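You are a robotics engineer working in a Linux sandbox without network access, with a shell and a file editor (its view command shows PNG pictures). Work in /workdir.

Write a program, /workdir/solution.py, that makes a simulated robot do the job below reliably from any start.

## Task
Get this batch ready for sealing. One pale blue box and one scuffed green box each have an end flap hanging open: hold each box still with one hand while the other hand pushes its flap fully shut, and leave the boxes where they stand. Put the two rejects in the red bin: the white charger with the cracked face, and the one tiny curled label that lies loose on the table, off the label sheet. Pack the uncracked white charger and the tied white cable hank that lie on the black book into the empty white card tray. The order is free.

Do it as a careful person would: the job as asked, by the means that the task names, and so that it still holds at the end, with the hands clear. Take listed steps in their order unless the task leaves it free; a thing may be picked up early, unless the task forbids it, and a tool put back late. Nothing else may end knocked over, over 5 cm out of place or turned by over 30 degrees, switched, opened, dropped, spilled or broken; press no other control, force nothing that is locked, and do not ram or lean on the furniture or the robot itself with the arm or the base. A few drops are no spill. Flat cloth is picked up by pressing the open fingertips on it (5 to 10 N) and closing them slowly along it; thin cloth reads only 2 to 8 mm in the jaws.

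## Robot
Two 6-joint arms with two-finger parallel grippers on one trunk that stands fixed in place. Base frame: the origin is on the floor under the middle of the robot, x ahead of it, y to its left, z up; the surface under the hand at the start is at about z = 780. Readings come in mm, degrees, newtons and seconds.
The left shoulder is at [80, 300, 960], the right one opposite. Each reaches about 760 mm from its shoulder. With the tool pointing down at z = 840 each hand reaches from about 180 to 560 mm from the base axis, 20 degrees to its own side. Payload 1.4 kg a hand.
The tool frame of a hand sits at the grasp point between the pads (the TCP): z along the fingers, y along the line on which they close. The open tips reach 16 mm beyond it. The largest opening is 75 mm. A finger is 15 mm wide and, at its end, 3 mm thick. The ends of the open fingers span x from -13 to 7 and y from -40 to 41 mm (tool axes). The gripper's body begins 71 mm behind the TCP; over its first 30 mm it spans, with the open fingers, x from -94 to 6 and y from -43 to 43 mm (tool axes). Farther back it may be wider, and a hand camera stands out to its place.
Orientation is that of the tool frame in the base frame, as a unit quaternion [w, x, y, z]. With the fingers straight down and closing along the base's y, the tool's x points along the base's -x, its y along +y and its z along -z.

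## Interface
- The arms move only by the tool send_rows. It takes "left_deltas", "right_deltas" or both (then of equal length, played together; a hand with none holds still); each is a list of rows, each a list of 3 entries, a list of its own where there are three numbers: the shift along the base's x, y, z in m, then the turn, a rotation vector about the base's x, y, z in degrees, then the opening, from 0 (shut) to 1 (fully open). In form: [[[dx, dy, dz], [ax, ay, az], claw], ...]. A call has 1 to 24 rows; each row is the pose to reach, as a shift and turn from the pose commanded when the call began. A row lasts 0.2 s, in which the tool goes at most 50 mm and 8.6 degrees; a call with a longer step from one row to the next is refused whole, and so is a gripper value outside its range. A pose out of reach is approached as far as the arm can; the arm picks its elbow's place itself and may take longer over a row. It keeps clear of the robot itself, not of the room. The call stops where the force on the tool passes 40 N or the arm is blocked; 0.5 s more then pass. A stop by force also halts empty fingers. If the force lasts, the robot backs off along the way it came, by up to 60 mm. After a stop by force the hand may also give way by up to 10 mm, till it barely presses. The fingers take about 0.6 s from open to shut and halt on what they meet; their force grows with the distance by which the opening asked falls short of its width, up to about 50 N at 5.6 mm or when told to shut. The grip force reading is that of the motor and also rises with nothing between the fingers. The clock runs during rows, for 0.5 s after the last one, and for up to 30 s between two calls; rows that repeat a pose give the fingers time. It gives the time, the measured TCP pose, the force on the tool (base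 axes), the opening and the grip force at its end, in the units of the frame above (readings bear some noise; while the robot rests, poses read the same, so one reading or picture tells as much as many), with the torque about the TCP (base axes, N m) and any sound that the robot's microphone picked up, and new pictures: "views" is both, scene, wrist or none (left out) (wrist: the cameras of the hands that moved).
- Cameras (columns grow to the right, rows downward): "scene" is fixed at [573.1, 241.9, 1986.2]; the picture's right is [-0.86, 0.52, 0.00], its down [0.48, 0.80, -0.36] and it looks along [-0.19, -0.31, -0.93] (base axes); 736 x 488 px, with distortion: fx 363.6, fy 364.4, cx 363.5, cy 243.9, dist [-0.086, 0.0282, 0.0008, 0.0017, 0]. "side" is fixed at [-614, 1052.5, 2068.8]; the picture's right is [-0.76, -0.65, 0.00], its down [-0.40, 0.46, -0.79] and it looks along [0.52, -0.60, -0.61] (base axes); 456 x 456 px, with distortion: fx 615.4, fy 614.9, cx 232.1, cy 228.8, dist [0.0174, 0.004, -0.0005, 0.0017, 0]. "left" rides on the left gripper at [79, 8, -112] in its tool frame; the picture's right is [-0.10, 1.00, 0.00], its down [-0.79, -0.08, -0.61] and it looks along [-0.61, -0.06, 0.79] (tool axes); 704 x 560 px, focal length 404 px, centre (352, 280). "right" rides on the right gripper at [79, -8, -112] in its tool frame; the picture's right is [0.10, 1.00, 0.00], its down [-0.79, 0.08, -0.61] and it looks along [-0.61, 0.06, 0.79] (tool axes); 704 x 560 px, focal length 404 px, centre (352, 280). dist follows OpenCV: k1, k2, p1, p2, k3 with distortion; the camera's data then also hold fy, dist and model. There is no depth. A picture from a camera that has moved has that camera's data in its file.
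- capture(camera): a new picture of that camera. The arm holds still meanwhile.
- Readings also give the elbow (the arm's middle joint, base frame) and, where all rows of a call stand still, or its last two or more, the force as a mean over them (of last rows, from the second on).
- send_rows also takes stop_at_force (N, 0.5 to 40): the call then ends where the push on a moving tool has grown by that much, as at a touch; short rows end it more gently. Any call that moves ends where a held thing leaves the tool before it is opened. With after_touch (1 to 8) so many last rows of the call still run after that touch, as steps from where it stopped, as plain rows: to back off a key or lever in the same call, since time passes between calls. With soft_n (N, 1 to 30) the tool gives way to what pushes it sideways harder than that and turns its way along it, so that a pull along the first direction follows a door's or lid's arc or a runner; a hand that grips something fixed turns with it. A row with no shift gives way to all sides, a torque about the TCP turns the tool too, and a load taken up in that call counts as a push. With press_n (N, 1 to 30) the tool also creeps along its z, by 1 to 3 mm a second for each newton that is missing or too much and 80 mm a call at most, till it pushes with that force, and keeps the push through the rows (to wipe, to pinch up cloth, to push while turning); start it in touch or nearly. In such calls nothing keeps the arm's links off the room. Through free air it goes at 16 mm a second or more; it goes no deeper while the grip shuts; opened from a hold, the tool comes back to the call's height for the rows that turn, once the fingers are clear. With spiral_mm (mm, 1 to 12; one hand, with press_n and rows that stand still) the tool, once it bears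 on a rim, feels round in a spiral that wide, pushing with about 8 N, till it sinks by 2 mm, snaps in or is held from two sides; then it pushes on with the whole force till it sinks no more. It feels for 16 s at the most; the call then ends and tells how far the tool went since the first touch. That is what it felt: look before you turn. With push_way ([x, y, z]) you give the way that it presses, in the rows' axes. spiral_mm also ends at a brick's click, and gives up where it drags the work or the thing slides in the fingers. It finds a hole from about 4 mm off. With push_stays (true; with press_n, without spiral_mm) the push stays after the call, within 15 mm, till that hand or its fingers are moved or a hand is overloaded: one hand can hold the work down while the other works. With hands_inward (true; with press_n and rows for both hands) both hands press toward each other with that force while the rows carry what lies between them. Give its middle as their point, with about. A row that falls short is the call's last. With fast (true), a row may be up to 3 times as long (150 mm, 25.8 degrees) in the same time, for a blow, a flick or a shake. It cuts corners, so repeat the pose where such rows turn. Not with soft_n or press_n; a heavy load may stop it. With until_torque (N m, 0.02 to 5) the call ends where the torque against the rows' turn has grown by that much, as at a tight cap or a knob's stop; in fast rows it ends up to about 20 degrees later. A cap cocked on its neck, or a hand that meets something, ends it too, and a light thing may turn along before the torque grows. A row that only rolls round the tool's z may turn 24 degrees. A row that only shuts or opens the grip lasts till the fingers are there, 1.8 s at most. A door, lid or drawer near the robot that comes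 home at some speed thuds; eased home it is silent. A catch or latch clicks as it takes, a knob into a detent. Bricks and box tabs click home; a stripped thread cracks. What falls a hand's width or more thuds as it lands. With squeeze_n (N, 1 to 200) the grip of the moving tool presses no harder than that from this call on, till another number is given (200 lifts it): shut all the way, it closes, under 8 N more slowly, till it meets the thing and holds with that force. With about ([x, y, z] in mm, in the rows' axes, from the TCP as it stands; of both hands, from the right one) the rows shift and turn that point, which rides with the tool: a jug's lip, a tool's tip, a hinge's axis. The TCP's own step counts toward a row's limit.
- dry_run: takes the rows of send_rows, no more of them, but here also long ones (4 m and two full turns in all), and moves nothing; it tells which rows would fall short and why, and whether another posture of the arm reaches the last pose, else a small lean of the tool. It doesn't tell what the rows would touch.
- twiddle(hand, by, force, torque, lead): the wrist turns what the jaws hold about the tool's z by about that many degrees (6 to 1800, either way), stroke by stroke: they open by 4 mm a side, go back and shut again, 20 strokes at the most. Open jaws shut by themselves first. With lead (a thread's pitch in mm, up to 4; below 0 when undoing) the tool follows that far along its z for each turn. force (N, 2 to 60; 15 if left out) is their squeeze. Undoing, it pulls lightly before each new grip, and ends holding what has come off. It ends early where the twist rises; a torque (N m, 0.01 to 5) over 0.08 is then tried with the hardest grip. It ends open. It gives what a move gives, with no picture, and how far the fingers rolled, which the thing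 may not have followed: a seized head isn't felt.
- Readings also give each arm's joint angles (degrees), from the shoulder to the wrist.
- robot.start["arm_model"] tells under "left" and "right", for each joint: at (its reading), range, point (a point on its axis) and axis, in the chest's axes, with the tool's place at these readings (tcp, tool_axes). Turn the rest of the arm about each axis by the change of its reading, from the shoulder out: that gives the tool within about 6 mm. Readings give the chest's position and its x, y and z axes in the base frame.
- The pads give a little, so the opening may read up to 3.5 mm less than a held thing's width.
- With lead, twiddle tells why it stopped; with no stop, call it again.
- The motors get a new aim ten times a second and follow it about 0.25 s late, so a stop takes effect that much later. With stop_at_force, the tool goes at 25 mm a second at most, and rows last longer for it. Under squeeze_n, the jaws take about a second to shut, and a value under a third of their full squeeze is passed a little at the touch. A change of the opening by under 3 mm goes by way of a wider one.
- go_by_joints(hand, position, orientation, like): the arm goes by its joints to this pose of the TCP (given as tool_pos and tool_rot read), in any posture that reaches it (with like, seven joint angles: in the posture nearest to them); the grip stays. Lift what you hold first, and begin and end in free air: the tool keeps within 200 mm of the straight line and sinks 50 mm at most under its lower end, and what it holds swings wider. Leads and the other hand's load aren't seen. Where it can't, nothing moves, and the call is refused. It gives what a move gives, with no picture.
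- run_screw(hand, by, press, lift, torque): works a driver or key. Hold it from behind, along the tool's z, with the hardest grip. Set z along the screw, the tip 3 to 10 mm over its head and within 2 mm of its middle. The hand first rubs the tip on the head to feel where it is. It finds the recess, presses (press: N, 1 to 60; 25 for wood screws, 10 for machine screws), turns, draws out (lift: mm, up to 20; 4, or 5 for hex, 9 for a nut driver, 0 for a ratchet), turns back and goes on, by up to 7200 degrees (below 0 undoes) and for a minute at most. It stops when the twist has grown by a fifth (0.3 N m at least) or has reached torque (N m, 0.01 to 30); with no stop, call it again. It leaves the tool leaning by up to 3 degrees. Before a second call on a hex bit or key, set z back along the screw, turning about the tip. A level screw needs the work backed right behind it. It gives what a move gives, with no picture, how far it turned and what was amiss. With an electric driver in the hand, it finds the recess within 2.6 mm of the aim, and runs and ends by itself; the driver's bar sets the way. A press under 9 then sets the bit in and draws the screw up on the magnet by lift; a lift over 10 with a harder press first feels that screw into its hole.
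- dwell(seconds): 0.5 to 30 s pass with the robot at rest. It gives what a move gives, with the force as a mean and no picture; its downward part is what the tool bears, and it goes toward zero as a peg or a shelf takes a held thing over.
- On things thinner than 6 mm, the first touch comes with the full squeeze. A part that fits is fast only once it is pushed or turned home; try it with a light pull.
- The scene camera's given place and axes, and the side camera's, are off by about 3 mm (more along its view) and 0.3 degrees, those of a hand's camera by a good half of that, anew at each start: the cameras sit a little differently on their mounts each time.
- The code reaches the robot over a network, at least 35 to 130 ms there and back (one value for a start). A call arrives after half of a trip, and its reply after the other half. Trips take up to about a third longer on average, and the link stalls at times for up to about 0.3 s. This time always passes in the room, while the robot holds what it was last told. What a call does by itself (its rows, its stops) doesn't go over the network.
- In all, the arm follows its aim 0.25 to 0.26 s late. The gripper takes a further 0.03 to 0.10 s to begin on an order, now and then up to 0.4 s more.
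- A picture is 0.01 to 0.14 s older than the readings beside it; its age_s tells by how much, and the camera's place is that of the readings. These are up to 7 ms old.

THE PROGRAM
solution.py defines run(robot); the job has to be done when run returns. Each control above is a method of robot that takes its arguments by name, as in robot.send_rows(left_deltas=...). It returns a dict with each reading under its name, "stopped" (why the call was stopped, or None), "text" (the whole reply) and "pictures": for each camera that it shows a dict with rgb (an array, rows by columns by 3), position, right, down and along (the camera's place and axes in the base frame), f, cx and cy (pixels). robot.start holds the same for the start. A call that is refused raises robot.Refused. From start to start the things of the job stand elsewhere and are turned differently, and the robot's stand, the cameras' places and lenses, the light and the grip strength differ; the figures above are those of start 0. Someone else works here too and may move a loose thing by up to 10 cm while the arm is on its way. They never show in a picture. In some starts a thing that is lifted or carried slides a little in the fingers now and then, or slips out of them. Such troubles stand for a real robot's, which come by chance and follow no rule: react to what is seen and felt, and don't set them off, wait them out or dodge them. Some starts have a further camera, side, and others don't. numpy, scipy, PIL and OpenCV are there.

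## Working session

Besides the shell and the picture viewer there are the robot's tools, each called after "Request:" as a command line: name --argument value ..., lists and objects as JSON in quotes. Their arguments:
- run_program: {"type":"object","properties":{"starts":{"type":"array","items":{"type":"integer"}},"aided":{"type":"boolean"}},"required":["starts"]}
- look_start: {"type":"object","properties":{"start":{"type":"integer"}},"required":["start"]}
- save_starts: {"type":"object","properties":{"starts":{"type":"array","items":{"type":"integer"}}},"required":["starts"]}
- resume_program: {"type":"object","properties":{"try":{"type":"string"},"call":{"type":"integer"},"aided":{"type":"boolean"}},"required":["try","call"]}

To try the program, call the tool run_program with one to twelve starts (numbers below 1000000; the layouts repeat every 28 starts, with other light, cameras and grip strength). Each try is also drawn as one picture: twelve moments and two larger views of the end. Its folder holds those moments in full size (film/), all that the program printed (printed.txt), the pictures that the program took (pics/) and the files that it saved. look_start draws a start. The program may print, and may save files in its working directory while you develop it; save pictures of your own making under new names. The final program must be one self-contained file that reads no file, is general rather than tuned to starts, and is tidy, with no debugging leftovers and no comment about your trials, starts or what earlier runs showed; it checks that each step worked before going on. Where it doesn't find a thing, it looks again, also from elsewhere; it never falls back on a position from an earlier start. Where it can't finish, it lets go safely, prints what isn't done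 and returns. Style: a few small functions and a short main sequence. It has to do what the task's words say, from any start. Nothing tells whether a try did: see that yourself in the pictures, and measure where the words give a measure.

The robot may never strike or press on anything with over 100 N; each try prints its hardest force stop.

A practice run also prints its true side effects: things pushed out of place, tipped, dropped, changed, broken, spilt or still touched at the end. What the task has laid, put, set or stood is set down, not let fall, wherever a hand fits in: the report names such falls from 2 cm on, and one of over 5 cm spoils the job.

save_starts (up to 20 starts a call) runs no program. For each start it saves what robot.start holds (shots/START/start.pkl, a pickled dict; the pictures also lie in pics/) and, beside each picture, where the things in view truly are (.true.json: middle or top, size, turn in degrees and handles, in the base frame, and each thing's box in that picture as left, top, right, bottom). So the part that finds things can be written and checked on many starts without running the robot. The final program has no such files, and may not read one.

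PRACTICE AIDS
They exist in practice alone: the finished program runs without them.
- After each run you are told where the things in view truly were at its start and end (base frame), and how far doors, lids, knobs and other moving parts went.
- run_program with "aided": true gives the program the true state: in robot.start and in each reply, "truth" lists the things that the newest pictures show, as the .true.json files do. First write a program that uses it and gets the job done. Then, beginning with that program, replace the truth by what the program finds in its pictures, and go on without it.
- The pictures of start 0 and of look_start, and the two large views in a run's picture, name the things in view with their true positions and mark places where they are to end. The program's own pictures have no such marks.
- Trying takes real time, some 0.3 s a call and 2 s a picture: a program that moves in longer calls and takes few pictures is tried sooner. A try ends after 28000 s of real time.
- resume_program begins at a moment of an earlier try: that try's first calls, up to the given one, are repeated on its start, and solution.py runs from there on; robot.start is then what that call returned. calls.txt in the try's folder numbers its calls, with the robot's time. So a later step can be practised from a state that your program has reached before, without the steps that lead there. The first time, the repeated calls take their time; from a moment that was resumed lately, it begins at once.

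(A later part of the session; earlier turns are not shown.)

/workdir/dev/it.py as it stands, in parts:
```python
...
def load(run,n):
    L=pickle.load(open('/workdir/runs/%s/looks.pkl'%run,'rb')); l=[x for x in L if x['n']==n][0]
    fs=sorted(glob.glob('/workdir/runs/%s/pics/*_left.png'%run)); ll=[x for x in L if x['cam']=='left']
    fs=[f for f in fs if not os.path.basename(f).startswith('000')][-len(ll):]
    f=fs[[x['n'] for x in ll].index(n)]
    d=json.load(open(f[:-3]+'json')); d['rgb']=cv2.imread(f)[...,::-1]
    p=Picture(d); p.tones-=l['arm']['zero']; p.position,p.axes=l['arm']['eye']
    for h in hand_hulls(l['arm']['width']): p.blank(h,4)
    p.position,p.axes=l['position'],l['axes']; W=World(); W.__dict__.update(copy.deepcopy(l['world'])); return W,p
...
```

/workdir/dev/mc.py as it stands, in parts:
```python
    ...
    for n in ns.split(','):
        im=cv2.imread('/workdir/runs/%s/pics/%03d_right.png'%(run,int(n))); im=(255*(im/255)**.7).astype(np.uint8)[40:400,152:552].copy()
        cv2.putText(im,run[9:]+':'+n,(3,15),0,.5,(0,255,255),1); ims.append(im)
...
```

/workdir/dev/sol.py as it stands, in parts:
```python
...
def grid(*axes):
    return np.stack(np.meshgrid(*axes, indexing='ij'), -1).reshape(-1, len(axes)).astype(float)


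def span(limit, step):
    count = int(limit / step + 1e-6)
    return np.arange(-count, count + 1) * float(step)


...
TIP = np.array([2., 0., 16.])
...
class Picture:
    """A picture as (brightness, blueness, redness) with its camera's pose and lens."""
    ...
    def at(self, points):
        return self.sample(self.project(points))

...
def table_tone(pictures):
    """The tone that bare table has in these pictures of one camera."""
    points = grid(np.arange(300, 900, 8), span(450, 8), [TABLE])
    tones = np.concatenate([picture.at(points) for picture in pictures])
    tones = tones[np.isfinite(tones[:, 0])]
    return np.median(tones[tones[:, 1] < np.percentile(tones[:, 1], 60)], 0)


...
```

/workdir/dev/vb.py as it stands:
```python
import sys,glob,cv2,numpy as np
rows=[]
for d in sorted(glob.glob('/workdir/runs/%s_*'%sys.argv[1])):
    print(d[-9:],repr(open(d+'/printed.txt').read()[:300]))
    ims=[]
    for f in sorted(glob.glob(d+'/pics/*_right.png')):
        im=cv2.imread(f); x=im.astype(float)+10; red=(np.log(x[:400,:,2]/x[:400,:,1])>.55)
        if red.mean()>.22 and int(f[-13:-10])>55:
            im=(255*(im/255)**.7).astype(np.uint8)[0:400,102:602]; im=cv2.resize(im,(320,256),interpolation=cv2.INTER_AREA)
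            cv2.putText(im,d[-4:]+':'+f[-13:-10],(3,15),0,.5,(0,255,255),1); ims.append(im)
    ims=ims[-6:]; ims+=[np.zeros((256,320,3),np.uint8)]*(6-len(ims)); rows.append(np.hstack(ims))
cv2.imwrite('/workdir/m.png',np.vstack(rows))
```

View /workdir/m2.png

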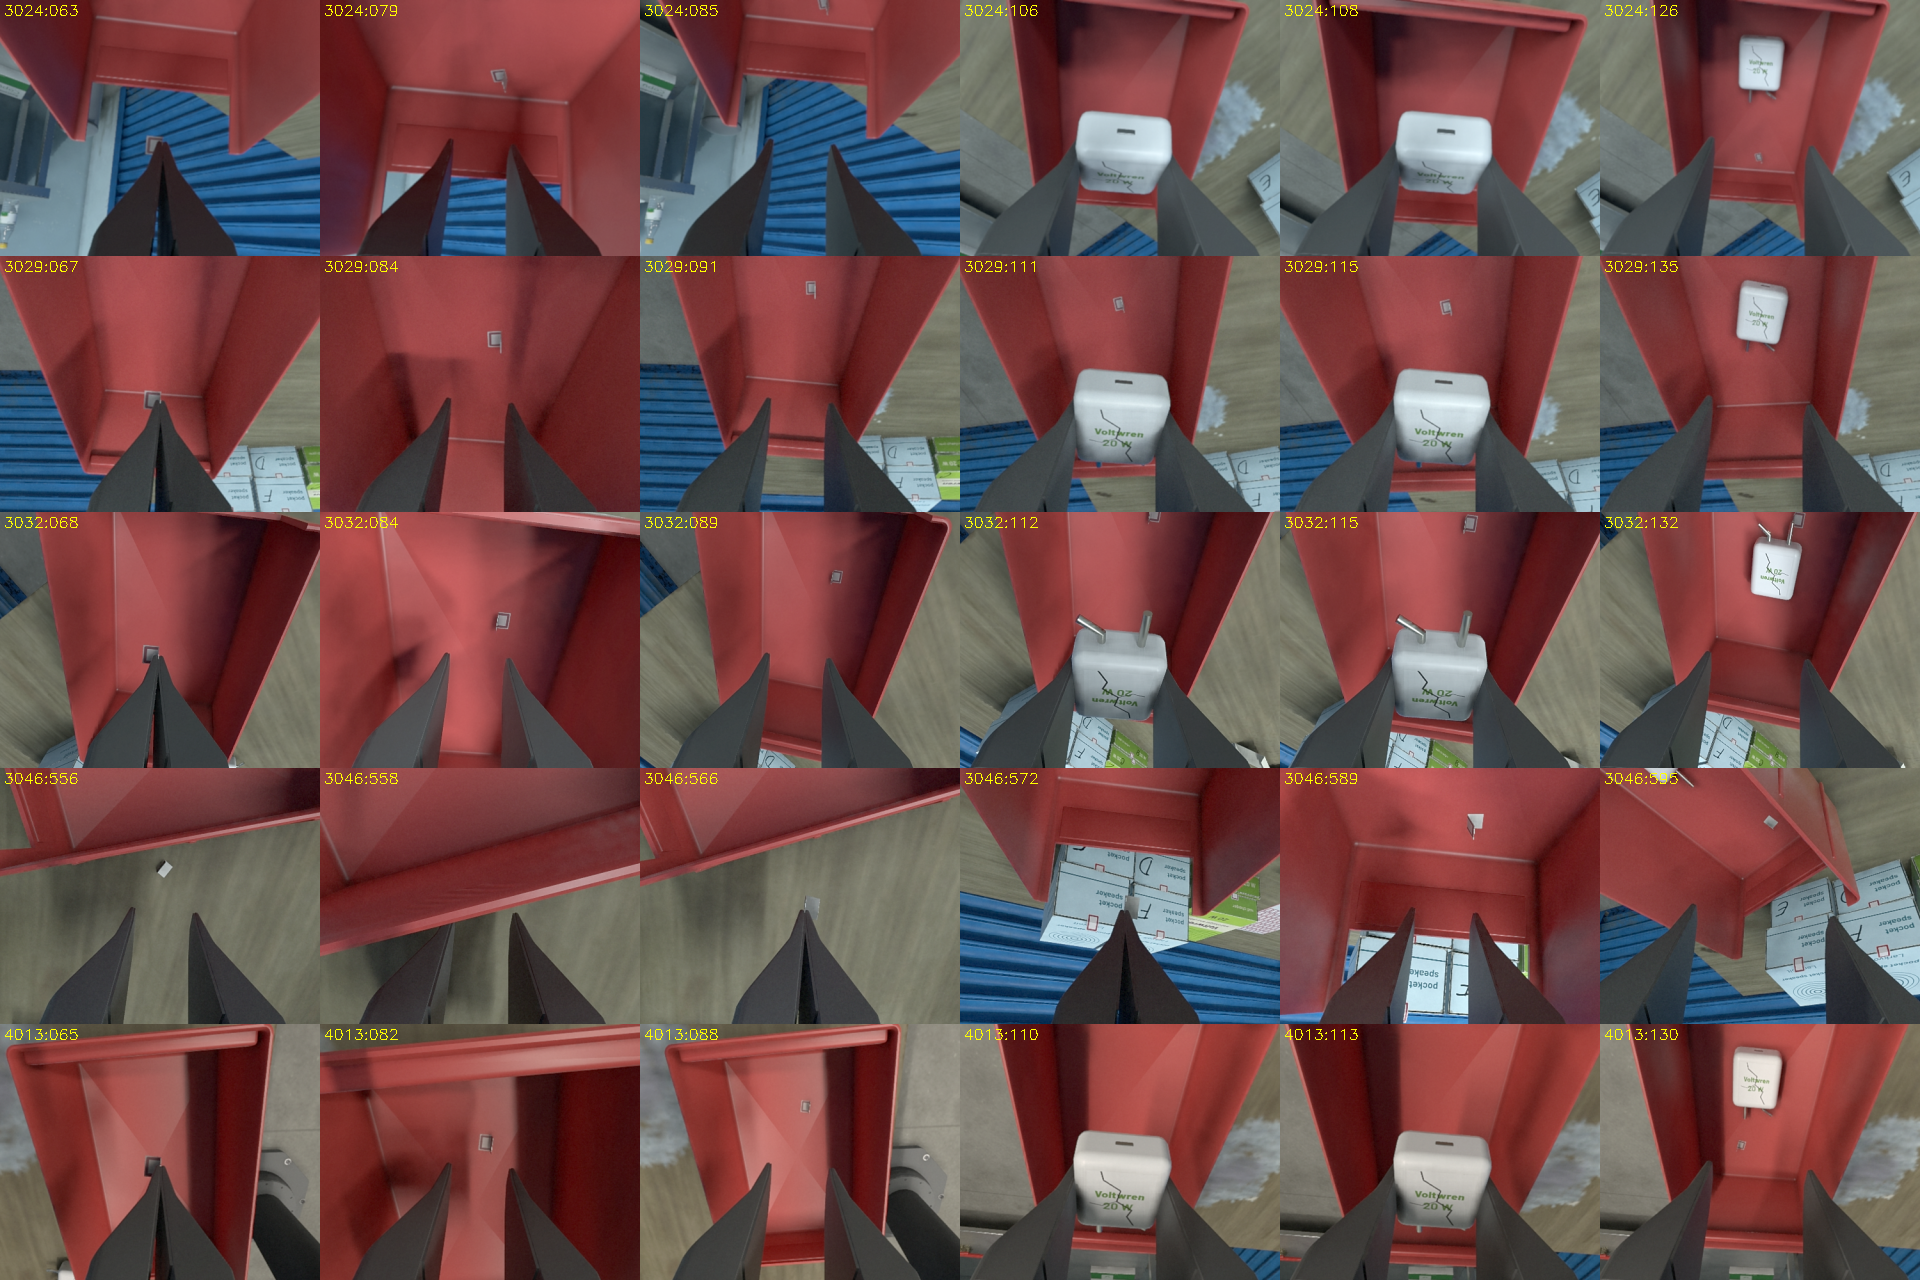

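View /workdir/m.png

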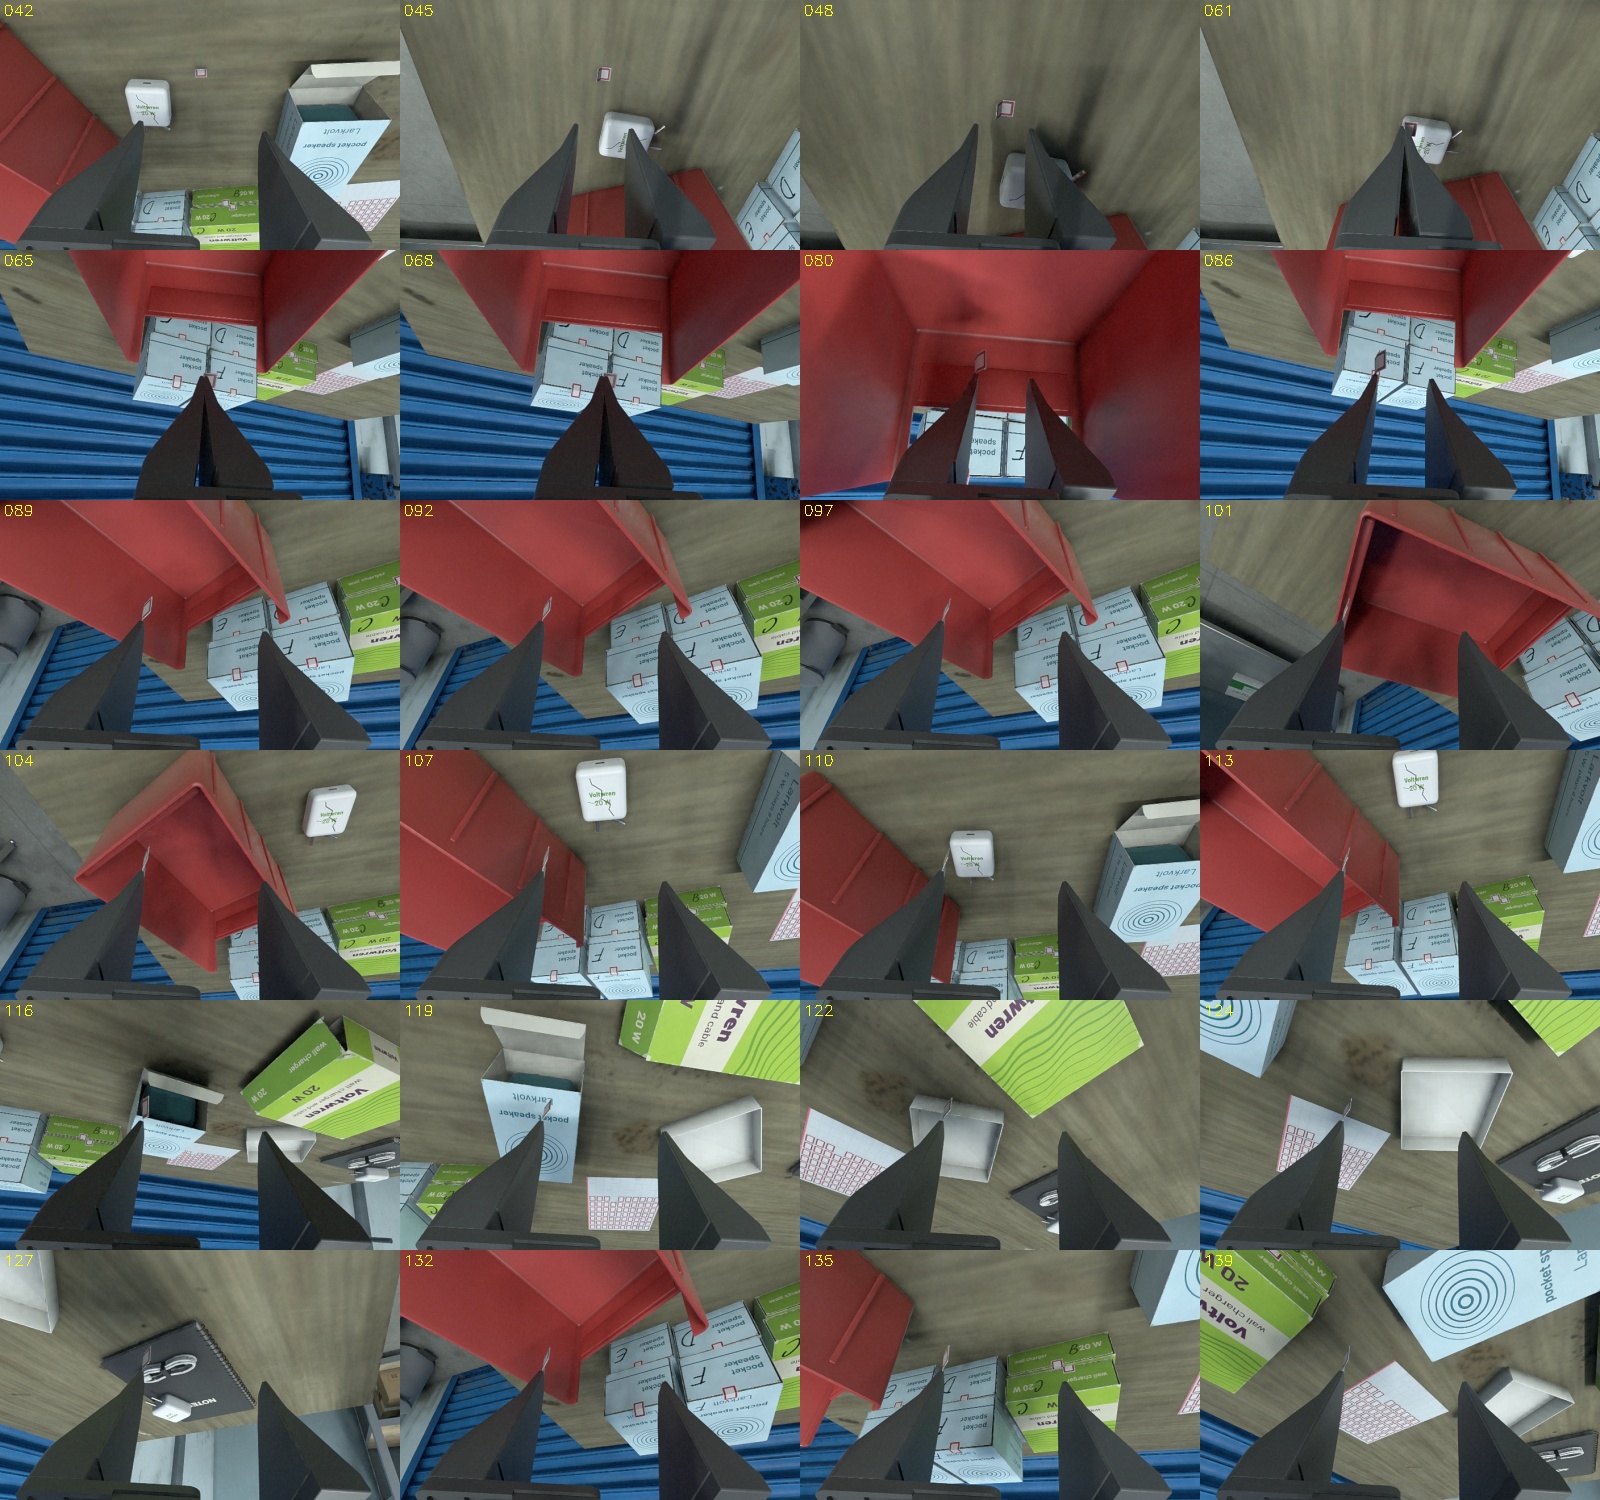

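```bash
cd /workdir/dev; cat > cl9.py <<'EOF'
from tv import *
import json
C=[('085_start3046',80,1),('085_start3046',589,0),('085_start3024',79,0),('085_start3029',84,0),('085_start3032',84,0),('085_start4013',82,0),('081_start3026',75,0),('081_start3028',89,0),('081_start3031',88,0),('081_start3033',92,0),('081_start3034',81,0)]
for run,n,t in C:
    b='/workdir/runs/%s/pics/'%run
    d=json.load(open(b+'%03d_right.json'%n)); d['rgb']=cv2.imread(b+'%03d_right.png'%n)[...,::-1]; p=Picture(d)
    ps=[]
    import glob
    for f in sorted(glob.glob(b+'*_right.png'))[1:5]:
        e=json.load(open(f[:-3]+'json')); e['rgb']=cv2.imread(f)[...,::-1]; ps.append(Picture(e))
    p.tones-=table_tone(ps)
    p.position=np.array([79,-8,-112.]); p.axes=np.array([[.1,1,0],[-.79,.08,-.61],[-.61,.06,.79]]).T
    fing=np.median(p.at(grid([3],np.array([-1,1])*20,(-20,-12,-4)))[:,0]); o=[]
    for lo,hi in ((-12,10),(2,10),(11,18),(19,26),(27,34),(35,45)):
        T=p.at(grid(np.arange(lo,hi+1),span(30,1),[TIP[2]])); o.append('%d/%d'%(((T[:,2]<.4)&(T[:,0]>fing+.45)).sum(),((T[:,2]<.4)&(T[:,0]>fing+.25)).sum()))
    print(run,n,t,*o)
EOF
OMP_NUM_THREADS=1 timeout 60 python3 cl9.py
```

```text
085_start3046 80 1 4/8 0/0 0/0 0/0 0/0 0/0
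085_start3046 589 0 57/74 0/0 0/0 0/0 0/0 0/0
085_start3024 79 0 47/48 0/0 0/0 0/0 0/0 29/29
085_start3029 84 0 0/0 0/0 0/0 0/0 0/0 41/41
085_start3032 84 0 0/2 0/0 0/0 15/19 28/36 0/0
085_start4013 82 0 0/1 0/0 13/13 51/53 0/0 0/0
081_start3026 75 0 0/0 0/0 0/0 0/0 0/0 38/38
081_start3028 89 0 0/10 0/0 0/0 0/0 0/0 18/18
081_start3031 88 0 0/4 0/4 3/3 54/63 7/7 0/0
081_start3033 92 0 0/17 0/0 26/26 39/39 3/3 55/55
081_start3034 81 0 0/0 0/0 0/0 0/0 1/1 44/44
```

Request:
run_program --starts '[3048,3049,3050,4005,4017]'

```text
start 3048: the program ran to its end; ended at 573 s after 259 calls; force stops 0; side effects: none; picture: runs/086_start3048/film.png
truly, at the start (base frame, mm): unsealed speaker box middle [520.0, -110.0, 811.0], turned -90.0 degrees; flap of the unsealed speaker box middle [429.0, -110.0, 801.0], turned to 51.4 degrees (shut 0.0, open 70.0); scuffed charger box middle [370.0, 60.0, 799.0], turned 0.0 degrees; flap of the scuffed charger box middle [370.0, -28.0, 802.0], turned to 47.6 degrees (shut 0.0, open 70.0); cracked wall charger middle [507.0, -238.0, 793.0], turned -118.0 degrees; reject bin top [521.0, -456.0, 784.0], turned -166.0 degrees; curled stray label middle [430.0, -250.0, 780.0], turned -90.0 degrees; wall charger middle [529.0, 429.0, 806.0], turned -48.0 degrees; card tray inside top [536.0, 56.0, 782.0], turned -132.0 degrees; tied cable hank middle [512.0, 327.0, 801.0], turned 115.0 degrees; tally book middle [500.0, 370.0, 786.0], turned 0.0 degrees; rear flap of the scuffed charger box middle [370.0, 134.0, 796.0], turned to 0.0 degrees (shut 0.0, open 70.0); reject bin middle [521.0, -456.0, 842.0], turned -166.0 degrees; pocket speaker middle [526.0, -110.0, 805.0], turned -90.0 degrees; seal end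 of the sealed speaker box marked f middle [661.0, -332.0, 903.0], turned to 90.0 degrees (shut 0.0, open 90.0); flap of the sealed charger box marked c middle [652.0, -221.0, 832.0], turned to 0.0 degrees (shut 0.0, open 70.0)
truly, at the end (base frame, mm): unsealed speaker box middle [521.0, -110.0, 811.0], turned -90.0 degrees; flap of the unsealed speaker box middle [456.0, -110.0, 812.0], turned to -0.0 degrees (shut 0.0, open 70.0); scuffed charger box middle [370.0, 60.0, 799.0], turned 0.0 degrees; flap of the scuffed charger box middle [370.0, -14.0, 796.0], turned to 0.0 degrees (shut 0.0, open 70.0); cracked wall charger middle [515.0, -440.0, 797.0], turned -165.0 degrees; reject bin top [521.0, -456.0, 784.0], turned -166.0 degrees; wall charger middle [516.0, 65.0, 797.0], turned -42.0 degrees; card tray inside top [538.0, 55.0, 782.0], turned -132.0 degrees; tied cable hank middle [564.0, 37.0, 791.0], turned 136.0 degrees
truly, parts that move: flap of the unsealed speaker box turns from 0 (shut) to 70 (open) degrees: 51.4 at the start, -0 to 51.5 on the way, -0 at the end; flap of the scuffed charger box turns from 0 (shut) to 70 (open) degrees: 47.6 at the start, -0 to 47.9 on the way, 0 at the end; rear flap of the scuffed charger box turns from 0 (shut) to 70 (open) degrees: 0 at the start, 0 to 0 on the way, 0 at the end; seal end of the sealed speaker box marked f turns from 0 (shut) to 90 (open) degrees: 90 at the start, 90 to 90 on the way, 90 at the end; flap of the sealed charger box marked c turns from 0 (shut) to 70 (open) degrees: 0 at the start, 0 to 0 on the way, 0 at the end; seal end of the loosely sealed speaker box turns from 0 (shut) to 90 (open) degrees: 22 at the start, 22 to 22 on the way, 22 at the end; flap of the loosely sealed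 speaker box turns from 0 (shut) to 70 (open) degrees: -0 at the start, -0 to -0 on the way, -0 at the end; end of the label in the first column of the first  turns from 0 (shut) to 90 (open) degrees: -0 at the start, -0 to -0 on the way, -0 at the end

start 3049: the program ran to its end; ended at 582 s after 278 calls; force stops 0; side effects: none; picture: runs/086_start3049/film.png
truly, at the start (base frame, mm): unsealed speaker box middle [570.0, -160.0, 811.0], turned -90.0 degrees; flap of the unsealed speaker box middle [479.0, -160.0, 801.0], turned to 51.4 degrees (shut 0.0, open 70.0); scuffed charger box middle [420.0, 10.0, 799.0], turned 0.0 degrees; flap of the scuffed charger box middle [420.0, -78.0, 802.0], turned to 47.6 degrees (shut 0.0, open 70.0); cracked wall charger middle [546.0, -324.0, 793.0], turned 117.0 degrees; reject bin top [389.0, -479.0, 784.0], turned -92.0 degrees; curled stray label middle [480.0, -300.0, 780.0], turned -90.0 degrees; wall charger middle [543.0, 375.0, 806.0], turned -18.0 degrees; card tray inside top [743.0, 132.0, 782.0], turned 74.0 degrees; tied cable hank middle [584.0, 268.0, 801.0], turned -93.0 degrees; curled stray label end middle [474.0, -300.0, 784.0], turned to -64.0 degrees (shut 0.0, open 90.0); tally book middle [550.0, 320.0, 786.0], turned 0.0 degrees; reject bin middle [389.0, -479.0, 842.0], turned -92.0 degrees; rear flap of the scuffed charger box middle [420.0, 84.0, 796.0], turned to 0.0 degrees (shut 0.0, open 70.0); flap of the sealed charger box marked b middle [698.0, -269.0, 799.0], turned to 0.0 degrees (shut 0.0, open 70.0); seal end of the sealed speaker box marked f middle [711.0, -382.0, 903.0], turned to 90.0 degrees (shut 0.0, open 90.0)
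truly, at the end (base frame, mm): unsealed speaker box middle [574.0, -161.0, 811.0], turned -90.0 degrees; flap of the unsealed speaker box middle [509.0, -160.0, 812.0], turned to -0.0 degrees (shut 0.0, open 70.0); scuffed charger box middle [420.0, 11.0, 799.0], turned 0.0 degrees; flap of the scuffed charger box middle [420.0, -63.0, 796.0], turned to 0.0 degrees (shut 0.0, open 70.0); cracked wall charger middle [418.0, -477.0, 797.0], turned 88.0 degrees; reject bin top [389.0, -479.0, 784.0], turned -92.0 degrees; wall charger middle [733.0, 110.0, 797.0], turned -94.0 degrees; card tray inside top [743.0, 132.0, 782.0], turned 74.0 degrees; tied cable hank middle [746.0, 149.0, 791.0], turned -92.0 degrees; reject bin middle [389.0, -479.0, 842.0], turned -92.0 degrees
truly, parts that move: flap of the unsealed speaker box turns from 0 (shut) to 70 (open) degrees: 51.4 at the start, -0 to 51.4 on the way, -0 at the end; flap of the scuffed charger box turns from 0 (shut) to 70 (open) degrees: 47.6 at the start, -0 to 48 on the way, 0 at the end; curled stray label end turns from 0 (shut) to 90 (open) degrees: -64 at the start, -90.3 to -64 on the way, -83.9 at the end; rear flap of the scuffed charger box turns from 0 (shut) to 70 (open) degrees: 0 at the start, 0 to 0 on the way, 0 at the end; flap of the sealed charger box marked b turns from 0 (shut) to 70 (open) degrees: 0 at the start, 0 to 0 on the way, 0 at the end; seal end of the sealed speaker box marked f turns from 0 (shut) to 90 (open) degrees: 90 at the start, 90 to 90 on the way, 90 at the end; flap of the loosely sealed speaker box turns from 0 (shut) to 70 (open) degrees: -0 at the start, -0 to -0 on the way, -0 at the end; flap of the sealed speaker box marked e turns from 0 (shut) to 70 (open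) degrees: 0 at the start, 0 to 0 on the way, 0 at the end

start 3050: the program ran to its end; ended at 600 s after 263 calls; force stops 0; side effects: none; picture: runs/086_start3050/film.png
truly, at the start (base frame, mm): unsealed speaker box middle [570.0, -110.0, 811.0], turned -90.0 degrees; flap of the unsealed speaker box middle [479.0, -110.0, 801.0], turned to 51.4 degrees (shut 0.0, open 70.0); scuffed charger box middle [420.0, 60.0, 799.0], turned 0.0 degrees; flap of the scuffed charger box middle [420.0, -28.0, 802.0], turned to 47.6 degrees (shut 0.0, open 70.0); cracked wall charger middle [571.0, -221.0, 793.0], turned 73.0 degrees; reject bin top [534.0, -473.0, 784.0], turned -15.0 degrees; curled stray label middle [480.0, -250.0, 780.0], turned -90.0 degrees; wall charger middle [533.0, 441.0, 806.0], turned 29.0 degrees; card tray inside top [588.0, 92.0, 782.0], turned -116.0 degrees; tied cable hank middle [602.0, 314.0, 801.0], turned -29.0 degrees; curled stray label end middle [474.0, -250.0, 784.0], turned to -64.0 degrees (shut 0.0, open 90.0); rear flap of the scuffed charger box middle [420.0, 134.0, 796.0], turned to 0.0 degrees (shut 0.0, open 70.0); tally book middle [550.0, 370.0, 786.0], turned 0.0 degrees; reject bin middle [534.0, -473.0, 842.0], turned -15.0 degrees; pocket speaker middle [576.0, -110.0, 805.0], turned -90.0 degrees; card tray middle [588.0, 92.0, 793.0], turned -116.0 degrees
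truly, at the end (base frame, mm): unsealed speaker box middle [572.0, -111.0, 811.0], turned -90.0 degrees; flap of the unsealed speaker box middle [507.0, -110.0, 812.0], turned to -0.0 degrees (shut 0.0, open 70.0); scuffed charger box middle [420.0, 61.0, 799.0], turned 0.0 degrees; flap of the scuffed charger box middle [420.0, -13.0, 796.0], turned to 0.0 degrees (shut 0.0, open 70.0); cracked wall charger middle [556.0, -487.0, 797.0], turned 164.0 degrees; reject bin top [534.0, -473.0, 784.0], turned -15.0 degrees; wall charger middle [568.0, 91.0, 797.0], turned -26.0 degrees; card tray inside top [588.0, 92.0, 782.0], turned -116.0 degrees; tied cable hank middle [627.0, 77.0, 791.0], turned -29.0 degrees
truly, parts that move: flap of the unsealed speaker box turns from 0 (shut) to 70 (open) degrees: 51.4 at the start, -0 to 51.5 on the way, -0 at the end; flap of the scuffed charger box turns from 0 (shut) to 70 (open) degrees: 47.6 at the start, -0 to 47.9 on the way, 0 at the end; curled stray label end turns from 0 (shut) to 90 (open) degrees: -64 at the start, -90 to -64 on the way, -84.6 at the end; rear flap of the scuffed charger box turns from 0 (shut) to 70 (open) degrees: 0 at the start, 0 to 0 on the way, 0 at the end; seal end of the sealed speaker box marked f turns from 0 (shut) to 90 (open) degrees: 90 at the start, 90 to 90 on the way, 90 at the end; flap of the sealed charger box marked b turns from 0 (shut) to 70 (open) degrees: 0 at the start, 0 to 0 on the way, 0 at the end; end of the label in the first column of the first  turns from 0 (shut) to 90 (open) degrees: -0 at the start, -0 to -0 on the way, -0 at the end; end of the label in the first column of the second turns from 0 (shut) to 90 (open) degrees: 0 at the start, 0 to 0 on the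 way, 0 at the end

start 4005: the program ran to its end; ended at 582 s after 279 calls; force stops 0; side effects: none; picture: runs/086_start4005/film.png
truly, at the start (base frame, mm): unsealed speaker box middle [570.0, -160.0, 811.0], turned -90.0 degrees; flap of the unsealed speaker box middle [479.0, -160.0, 801.0], turned to 51.4 degrees (shut 0.0, open 70.0); scuffed charger box middle [420.0, 10.0, 799.0], turned 0.0 degrees; flap of the scuffed charger box middle [420.0, -78.0, 802.0], turned to 47.6 degrees (shut 0.0, open 70.0); cracked wall charger middle [597.0, -421.0, 793.0], turned -81.0 degrees; reject bin top [548.0, -615.0, 784.0], turned 123.0 degrees; curled stray label middle [480.0, -300.0, 780.0], turned -90.0 degrees; wall charger middle [533.0, 371.0, 806.0], turned -149.0 degrees; card tray inside top [570.0, 138.0, 782.0], turned 3.0 degrees; tied cable hank middle [590.0, 284.0, 801.0], turned -67.0 degrees; curled stray label end middle [474.0, -300.0, 784.0], turned to -64.0 degrees (shut 0.0, open 90.0); tally book middle [550.0, 320.0, 786.0], turned 0.0 degrees; rear flap of the scuffed charger box middle [420.0, 84.0, 796.0], turned to 0.0 degrees (shut 0.0, open 70.0); card tray middle [570.0, 138.0, 793.0], turned 3.0 degrees; seal label middle [696.0, -269.0, 811.0], turned 97.0 degrees; flap of the sealed charger box marked b middle [698.0, -269.0, 799.0], turned to 0.0 degrees (shut 0.0, open 70.0)
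truly, at the end (base frame, mm): unsealed speaker box middle [574.0, -161.0, 811.0], turned -90.0 degrees; flap of the unsealed speaker box middle [508.0, -161.0, 812.0], turned to -0.0 degrees (shut 0.0, open 70.0); scuffed charger box middle [420.0, 10.0, 799.0], turned 0.0 degrees; flap of the scuffed charger box middle [420.0, -64.0, 796.0], turned to 0.0 degrees (shut 0.0, open 70.0); cracked wall charger middle [505.0, -666.0, 797.0], turned -58.0 degrees; reject bin top [547.0, -615.0, 784.0], turned 123.0 degrees; wall charger middle [559.0, 157.0, 797.0], turned -80.0 degrees; card tray inside top [570.0, 138.0, 782.0], turned 3.0 degrees; tied cable hank middle [575.0, 102.0, 791.0], turned -89.0 degrees
truly, parts that move: flap of the unsealed speaker box turns from 0 (shut) to 70 (open) degrees: 51.4 at the start, -0 to 51.5 on the way, -0 at the end; flap of the scuffed charger box turns from 0 (shut) to 70 (open) degrees: 47.6 at the start, -0 to 48.2 on the way, 0 at the end; curled stray label end turns from 0 (shut) to 90 (open) degrees: -64 at the start, -89.8 to 47.7 on the way, 47.7 at the end; rear flap of the scuffed charger box turns from 0 (shut) to 70 (open) degrees: 0 at the start, 0 to 0 on the way, 0 at the end; flap of the sealed charger box marked b turns from 0 (shut) to 70 (open) degrees: 0 at the start, 0 to 0 on the way, 0 at the end; flap of the sealed speaker box marked f turns from 0 (shut) to 70 (open) degrees: -0 at the start, -0 to -0 on the way, -0 at the end; flap of the loosely sealed speaker box turns from 0 (shut) to 70 (open) degrees: -0 at the start, -0 to -0 on the way, -0 at the end; end of the label in the first column of the first  turns from 0 (shut) to 90 (open) degrees: -0 at the start, -0 to -0 on the way, -0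 at the end

start 4017: the program ran to its end; ended at 614 s after 290 calls; force stops 0; side effects: none; picture: runs/086_start4017/film.png
truly, at the start (base frame, mm): unsealed speaker box middle [570.0, -160.0, 811.0], turned -90.0 degrees; flap of the unsealed speaker box middle [479.0, -160.0, 801.0], turned to 51.4 degrees (shut 0.0, open 70.0); scuffed charger box middle [420.0, 10.0, 799.0], turned 0.0 degrees; flap of the scuffed charger box middle [420.0, -78.0, 802.0], turned to 47.6 degrees (shut 0.0, open 70.0); cracked wall charger middle [587.0, -309.0, 793.0], turned 89.0 degrees; reject bin top [585.0, -484.0, 784.0], turned 5.0 degrees; curled stray label middle [480.0, -300.0, 780.0], turned -90.0 degrees; wall charger middle [537.0, 372.0, 806.0], turned 1.0 degrees; card tray inside top [716.0, 165.0, 782.0], turned 88.0 degrees; tied cable hank middle [554.0, 299.0, 801.0], turned -102.0 degrees; curled stray label end middle [474.0, -300.0, 784.0], turned to -64.0 degrees (shut 0.0, open 90.0); tally book middle [550.0, 320.0, 786.0], turned 0.0 degrees; rear flap of the scuffed charger box middle [420.0, 84.0, 796.0], turned to 0.0 degrees (shut 0.0, open 70.0); pocket speaker middle [576.0, -160.0, 805.0], turned -90.0 degrees; reject bin middle [585.0, -484.0, 842.0], turned 5.0 degrees; seal label middle [696.0, -269.0, 811.0], turned 97.0 degrees
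truly, at the end (base frame, mm): unsealed speaker box middle [570.0, -160.0, 811.0], turned -90.0 degrees; flap of the unsealed speaker box middle [505.0, -160.0, 812.0], turned to -0.0 degrees (shut 0.0, open 70.0); scuffed charger box middle [420.0, 10.0, 799.0], turned 0.0 degrees; flap of the scuffed charger box middle [420.0, -64.0, 796.0], turned to 0.0 degrees (shut 0.0, open 70.0); cracked wall charger middle [614.0, -500.0, 797.0], turned 177.0 degrees; reject bin top [585.0, -484.0, 784.0], turned 4.0 degrees; wall charger middle [711.0, 148.0, 797.0], turned -102.0 degrees; card tray inside top [716.0, 166.0, 782.0], turned 88.0 degrees; tied cable hank middle [713.0, 200.0, 791.0], turned -93.0 degrees
truly, parts that move: flap of the unsealed speaker box turns from 0 (shut) to 70 (open) degrees: 51.4 at the start, -0 to 51.5 on the way, -0 at the end; flap of the scuffed charger box turns from 0 (shut) to 70 (open) degrees: 47.6 at the start, -0 to 48 on the way, 0 at the end; curled stray label end turns from 0 (shut) to 90 (open) degrees: -64 at the start, -95.4 to -64 on the way, -95.4 at the end; rear flap of the scuffed charger box turns from 0 (shut) to 70 (open) degrees: 0 at the start, 0 to 0 on the way, 0 at the end; seal end of the sealed speaker box marked f turns from 0 (shut) to 90 (open) degrees: 90 at the start, 90 to 90 on the way, 90 at the end; seal end of the sealed charger box marked b turns from 0 (shut) to 90 (open) degrees: 90.3 at the start, 90.3 to 90.3 on the way, 90.3 at the end; end of the label in the first column of the first  turns from 0 (shut) to 90 (open) degrees: -0 at the start, -0 to -0 on the way, -0 at the end; end of the label in the first column of the second turns from 0 (shut) to 90 (open) degrees: 0 at the start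, 0 to 0 on the way, 0 at the end
```

```bash
cd /workdir/dev; python3 vb.py 086; cmp ../solution.py ../final_v13.py && cmp ../solution.py ../runs/086_start4017/solution.py && echo same; grep -n "open(\|pickle\|truth" ../solution.py
```

```text
start3048 ''
start3049 ''
start3050 ''
start4005 ''
start4017 ''
same
```

View /workdir/m.png

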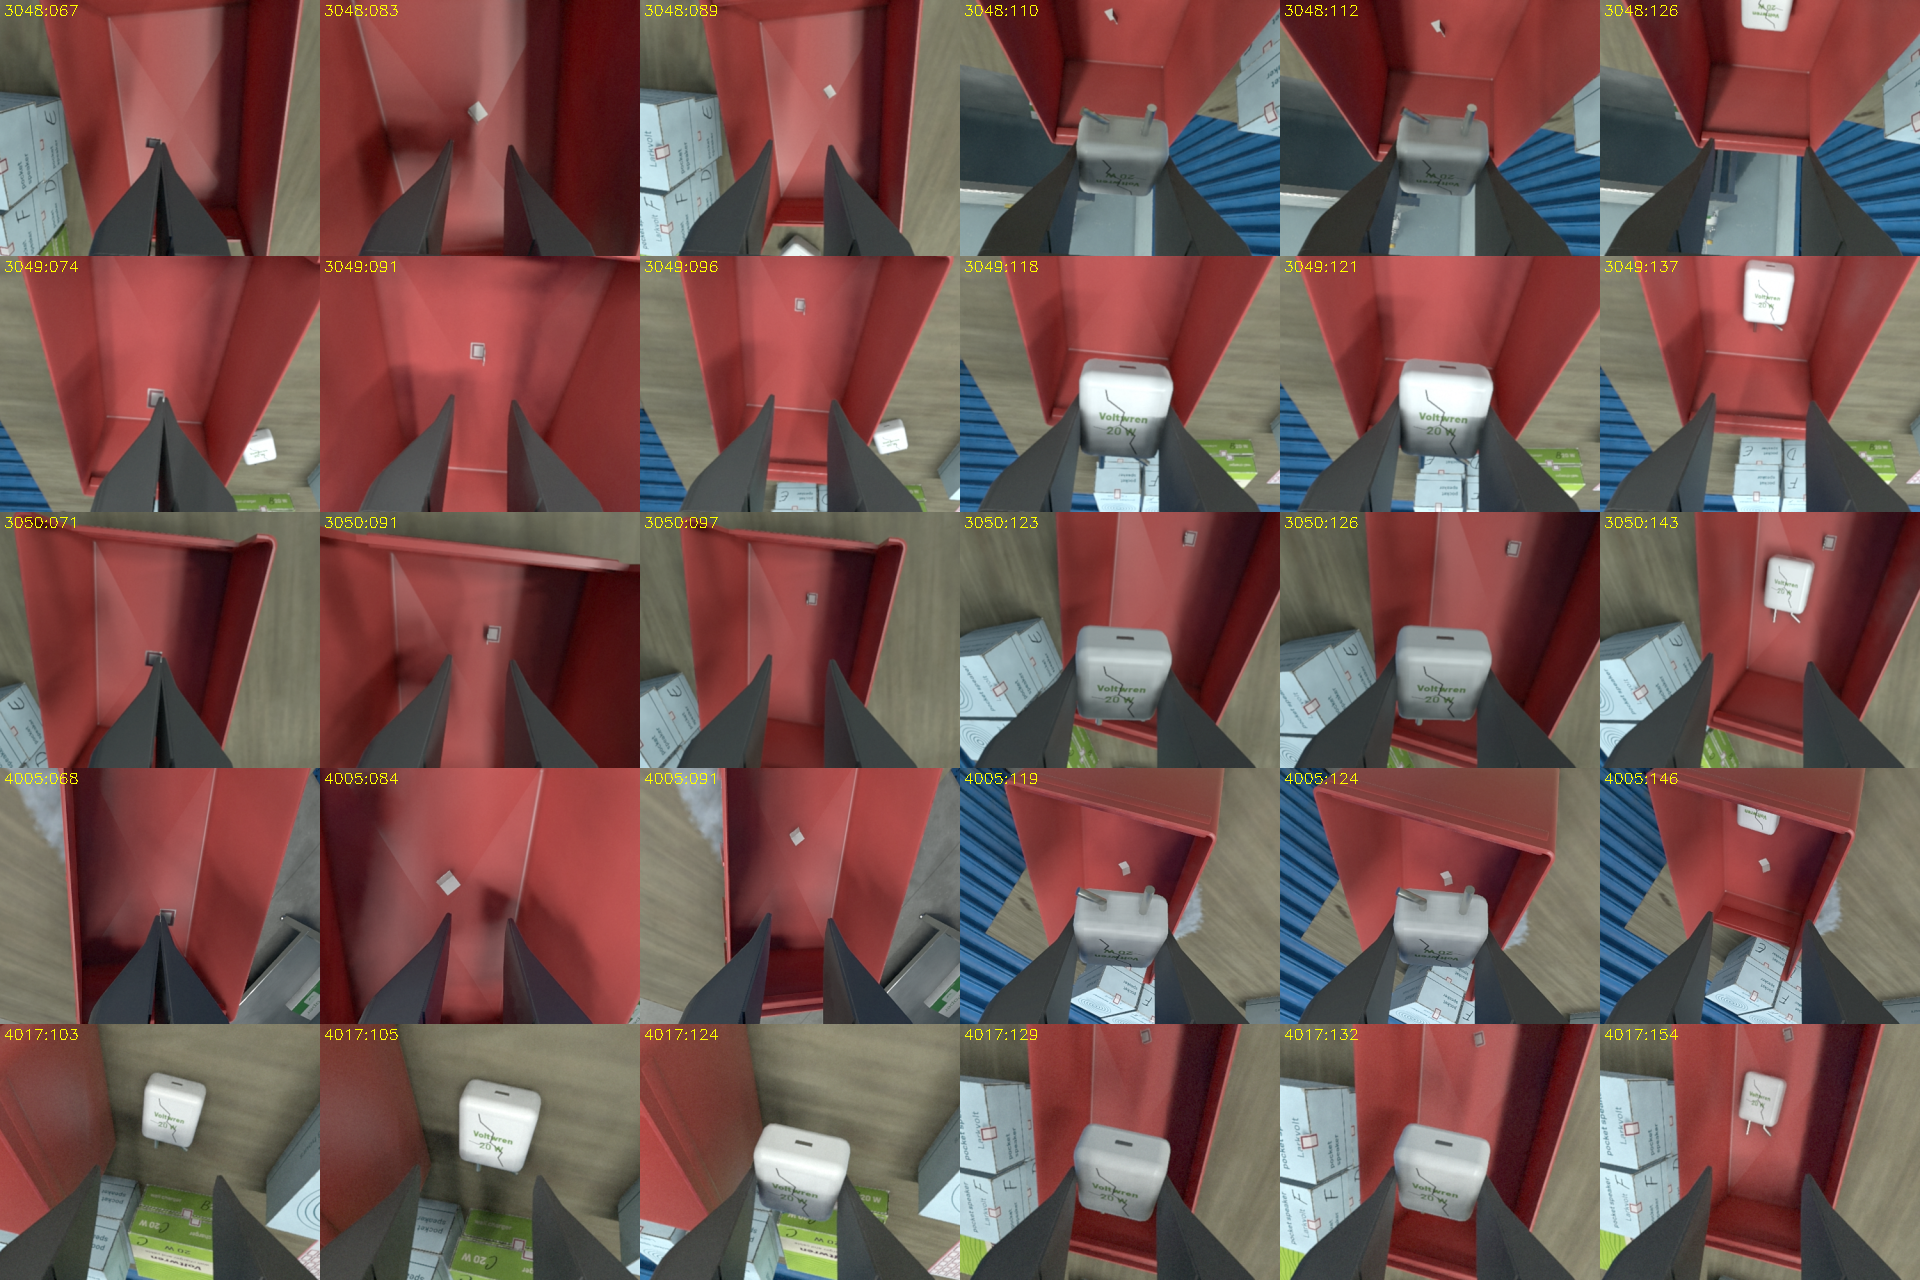

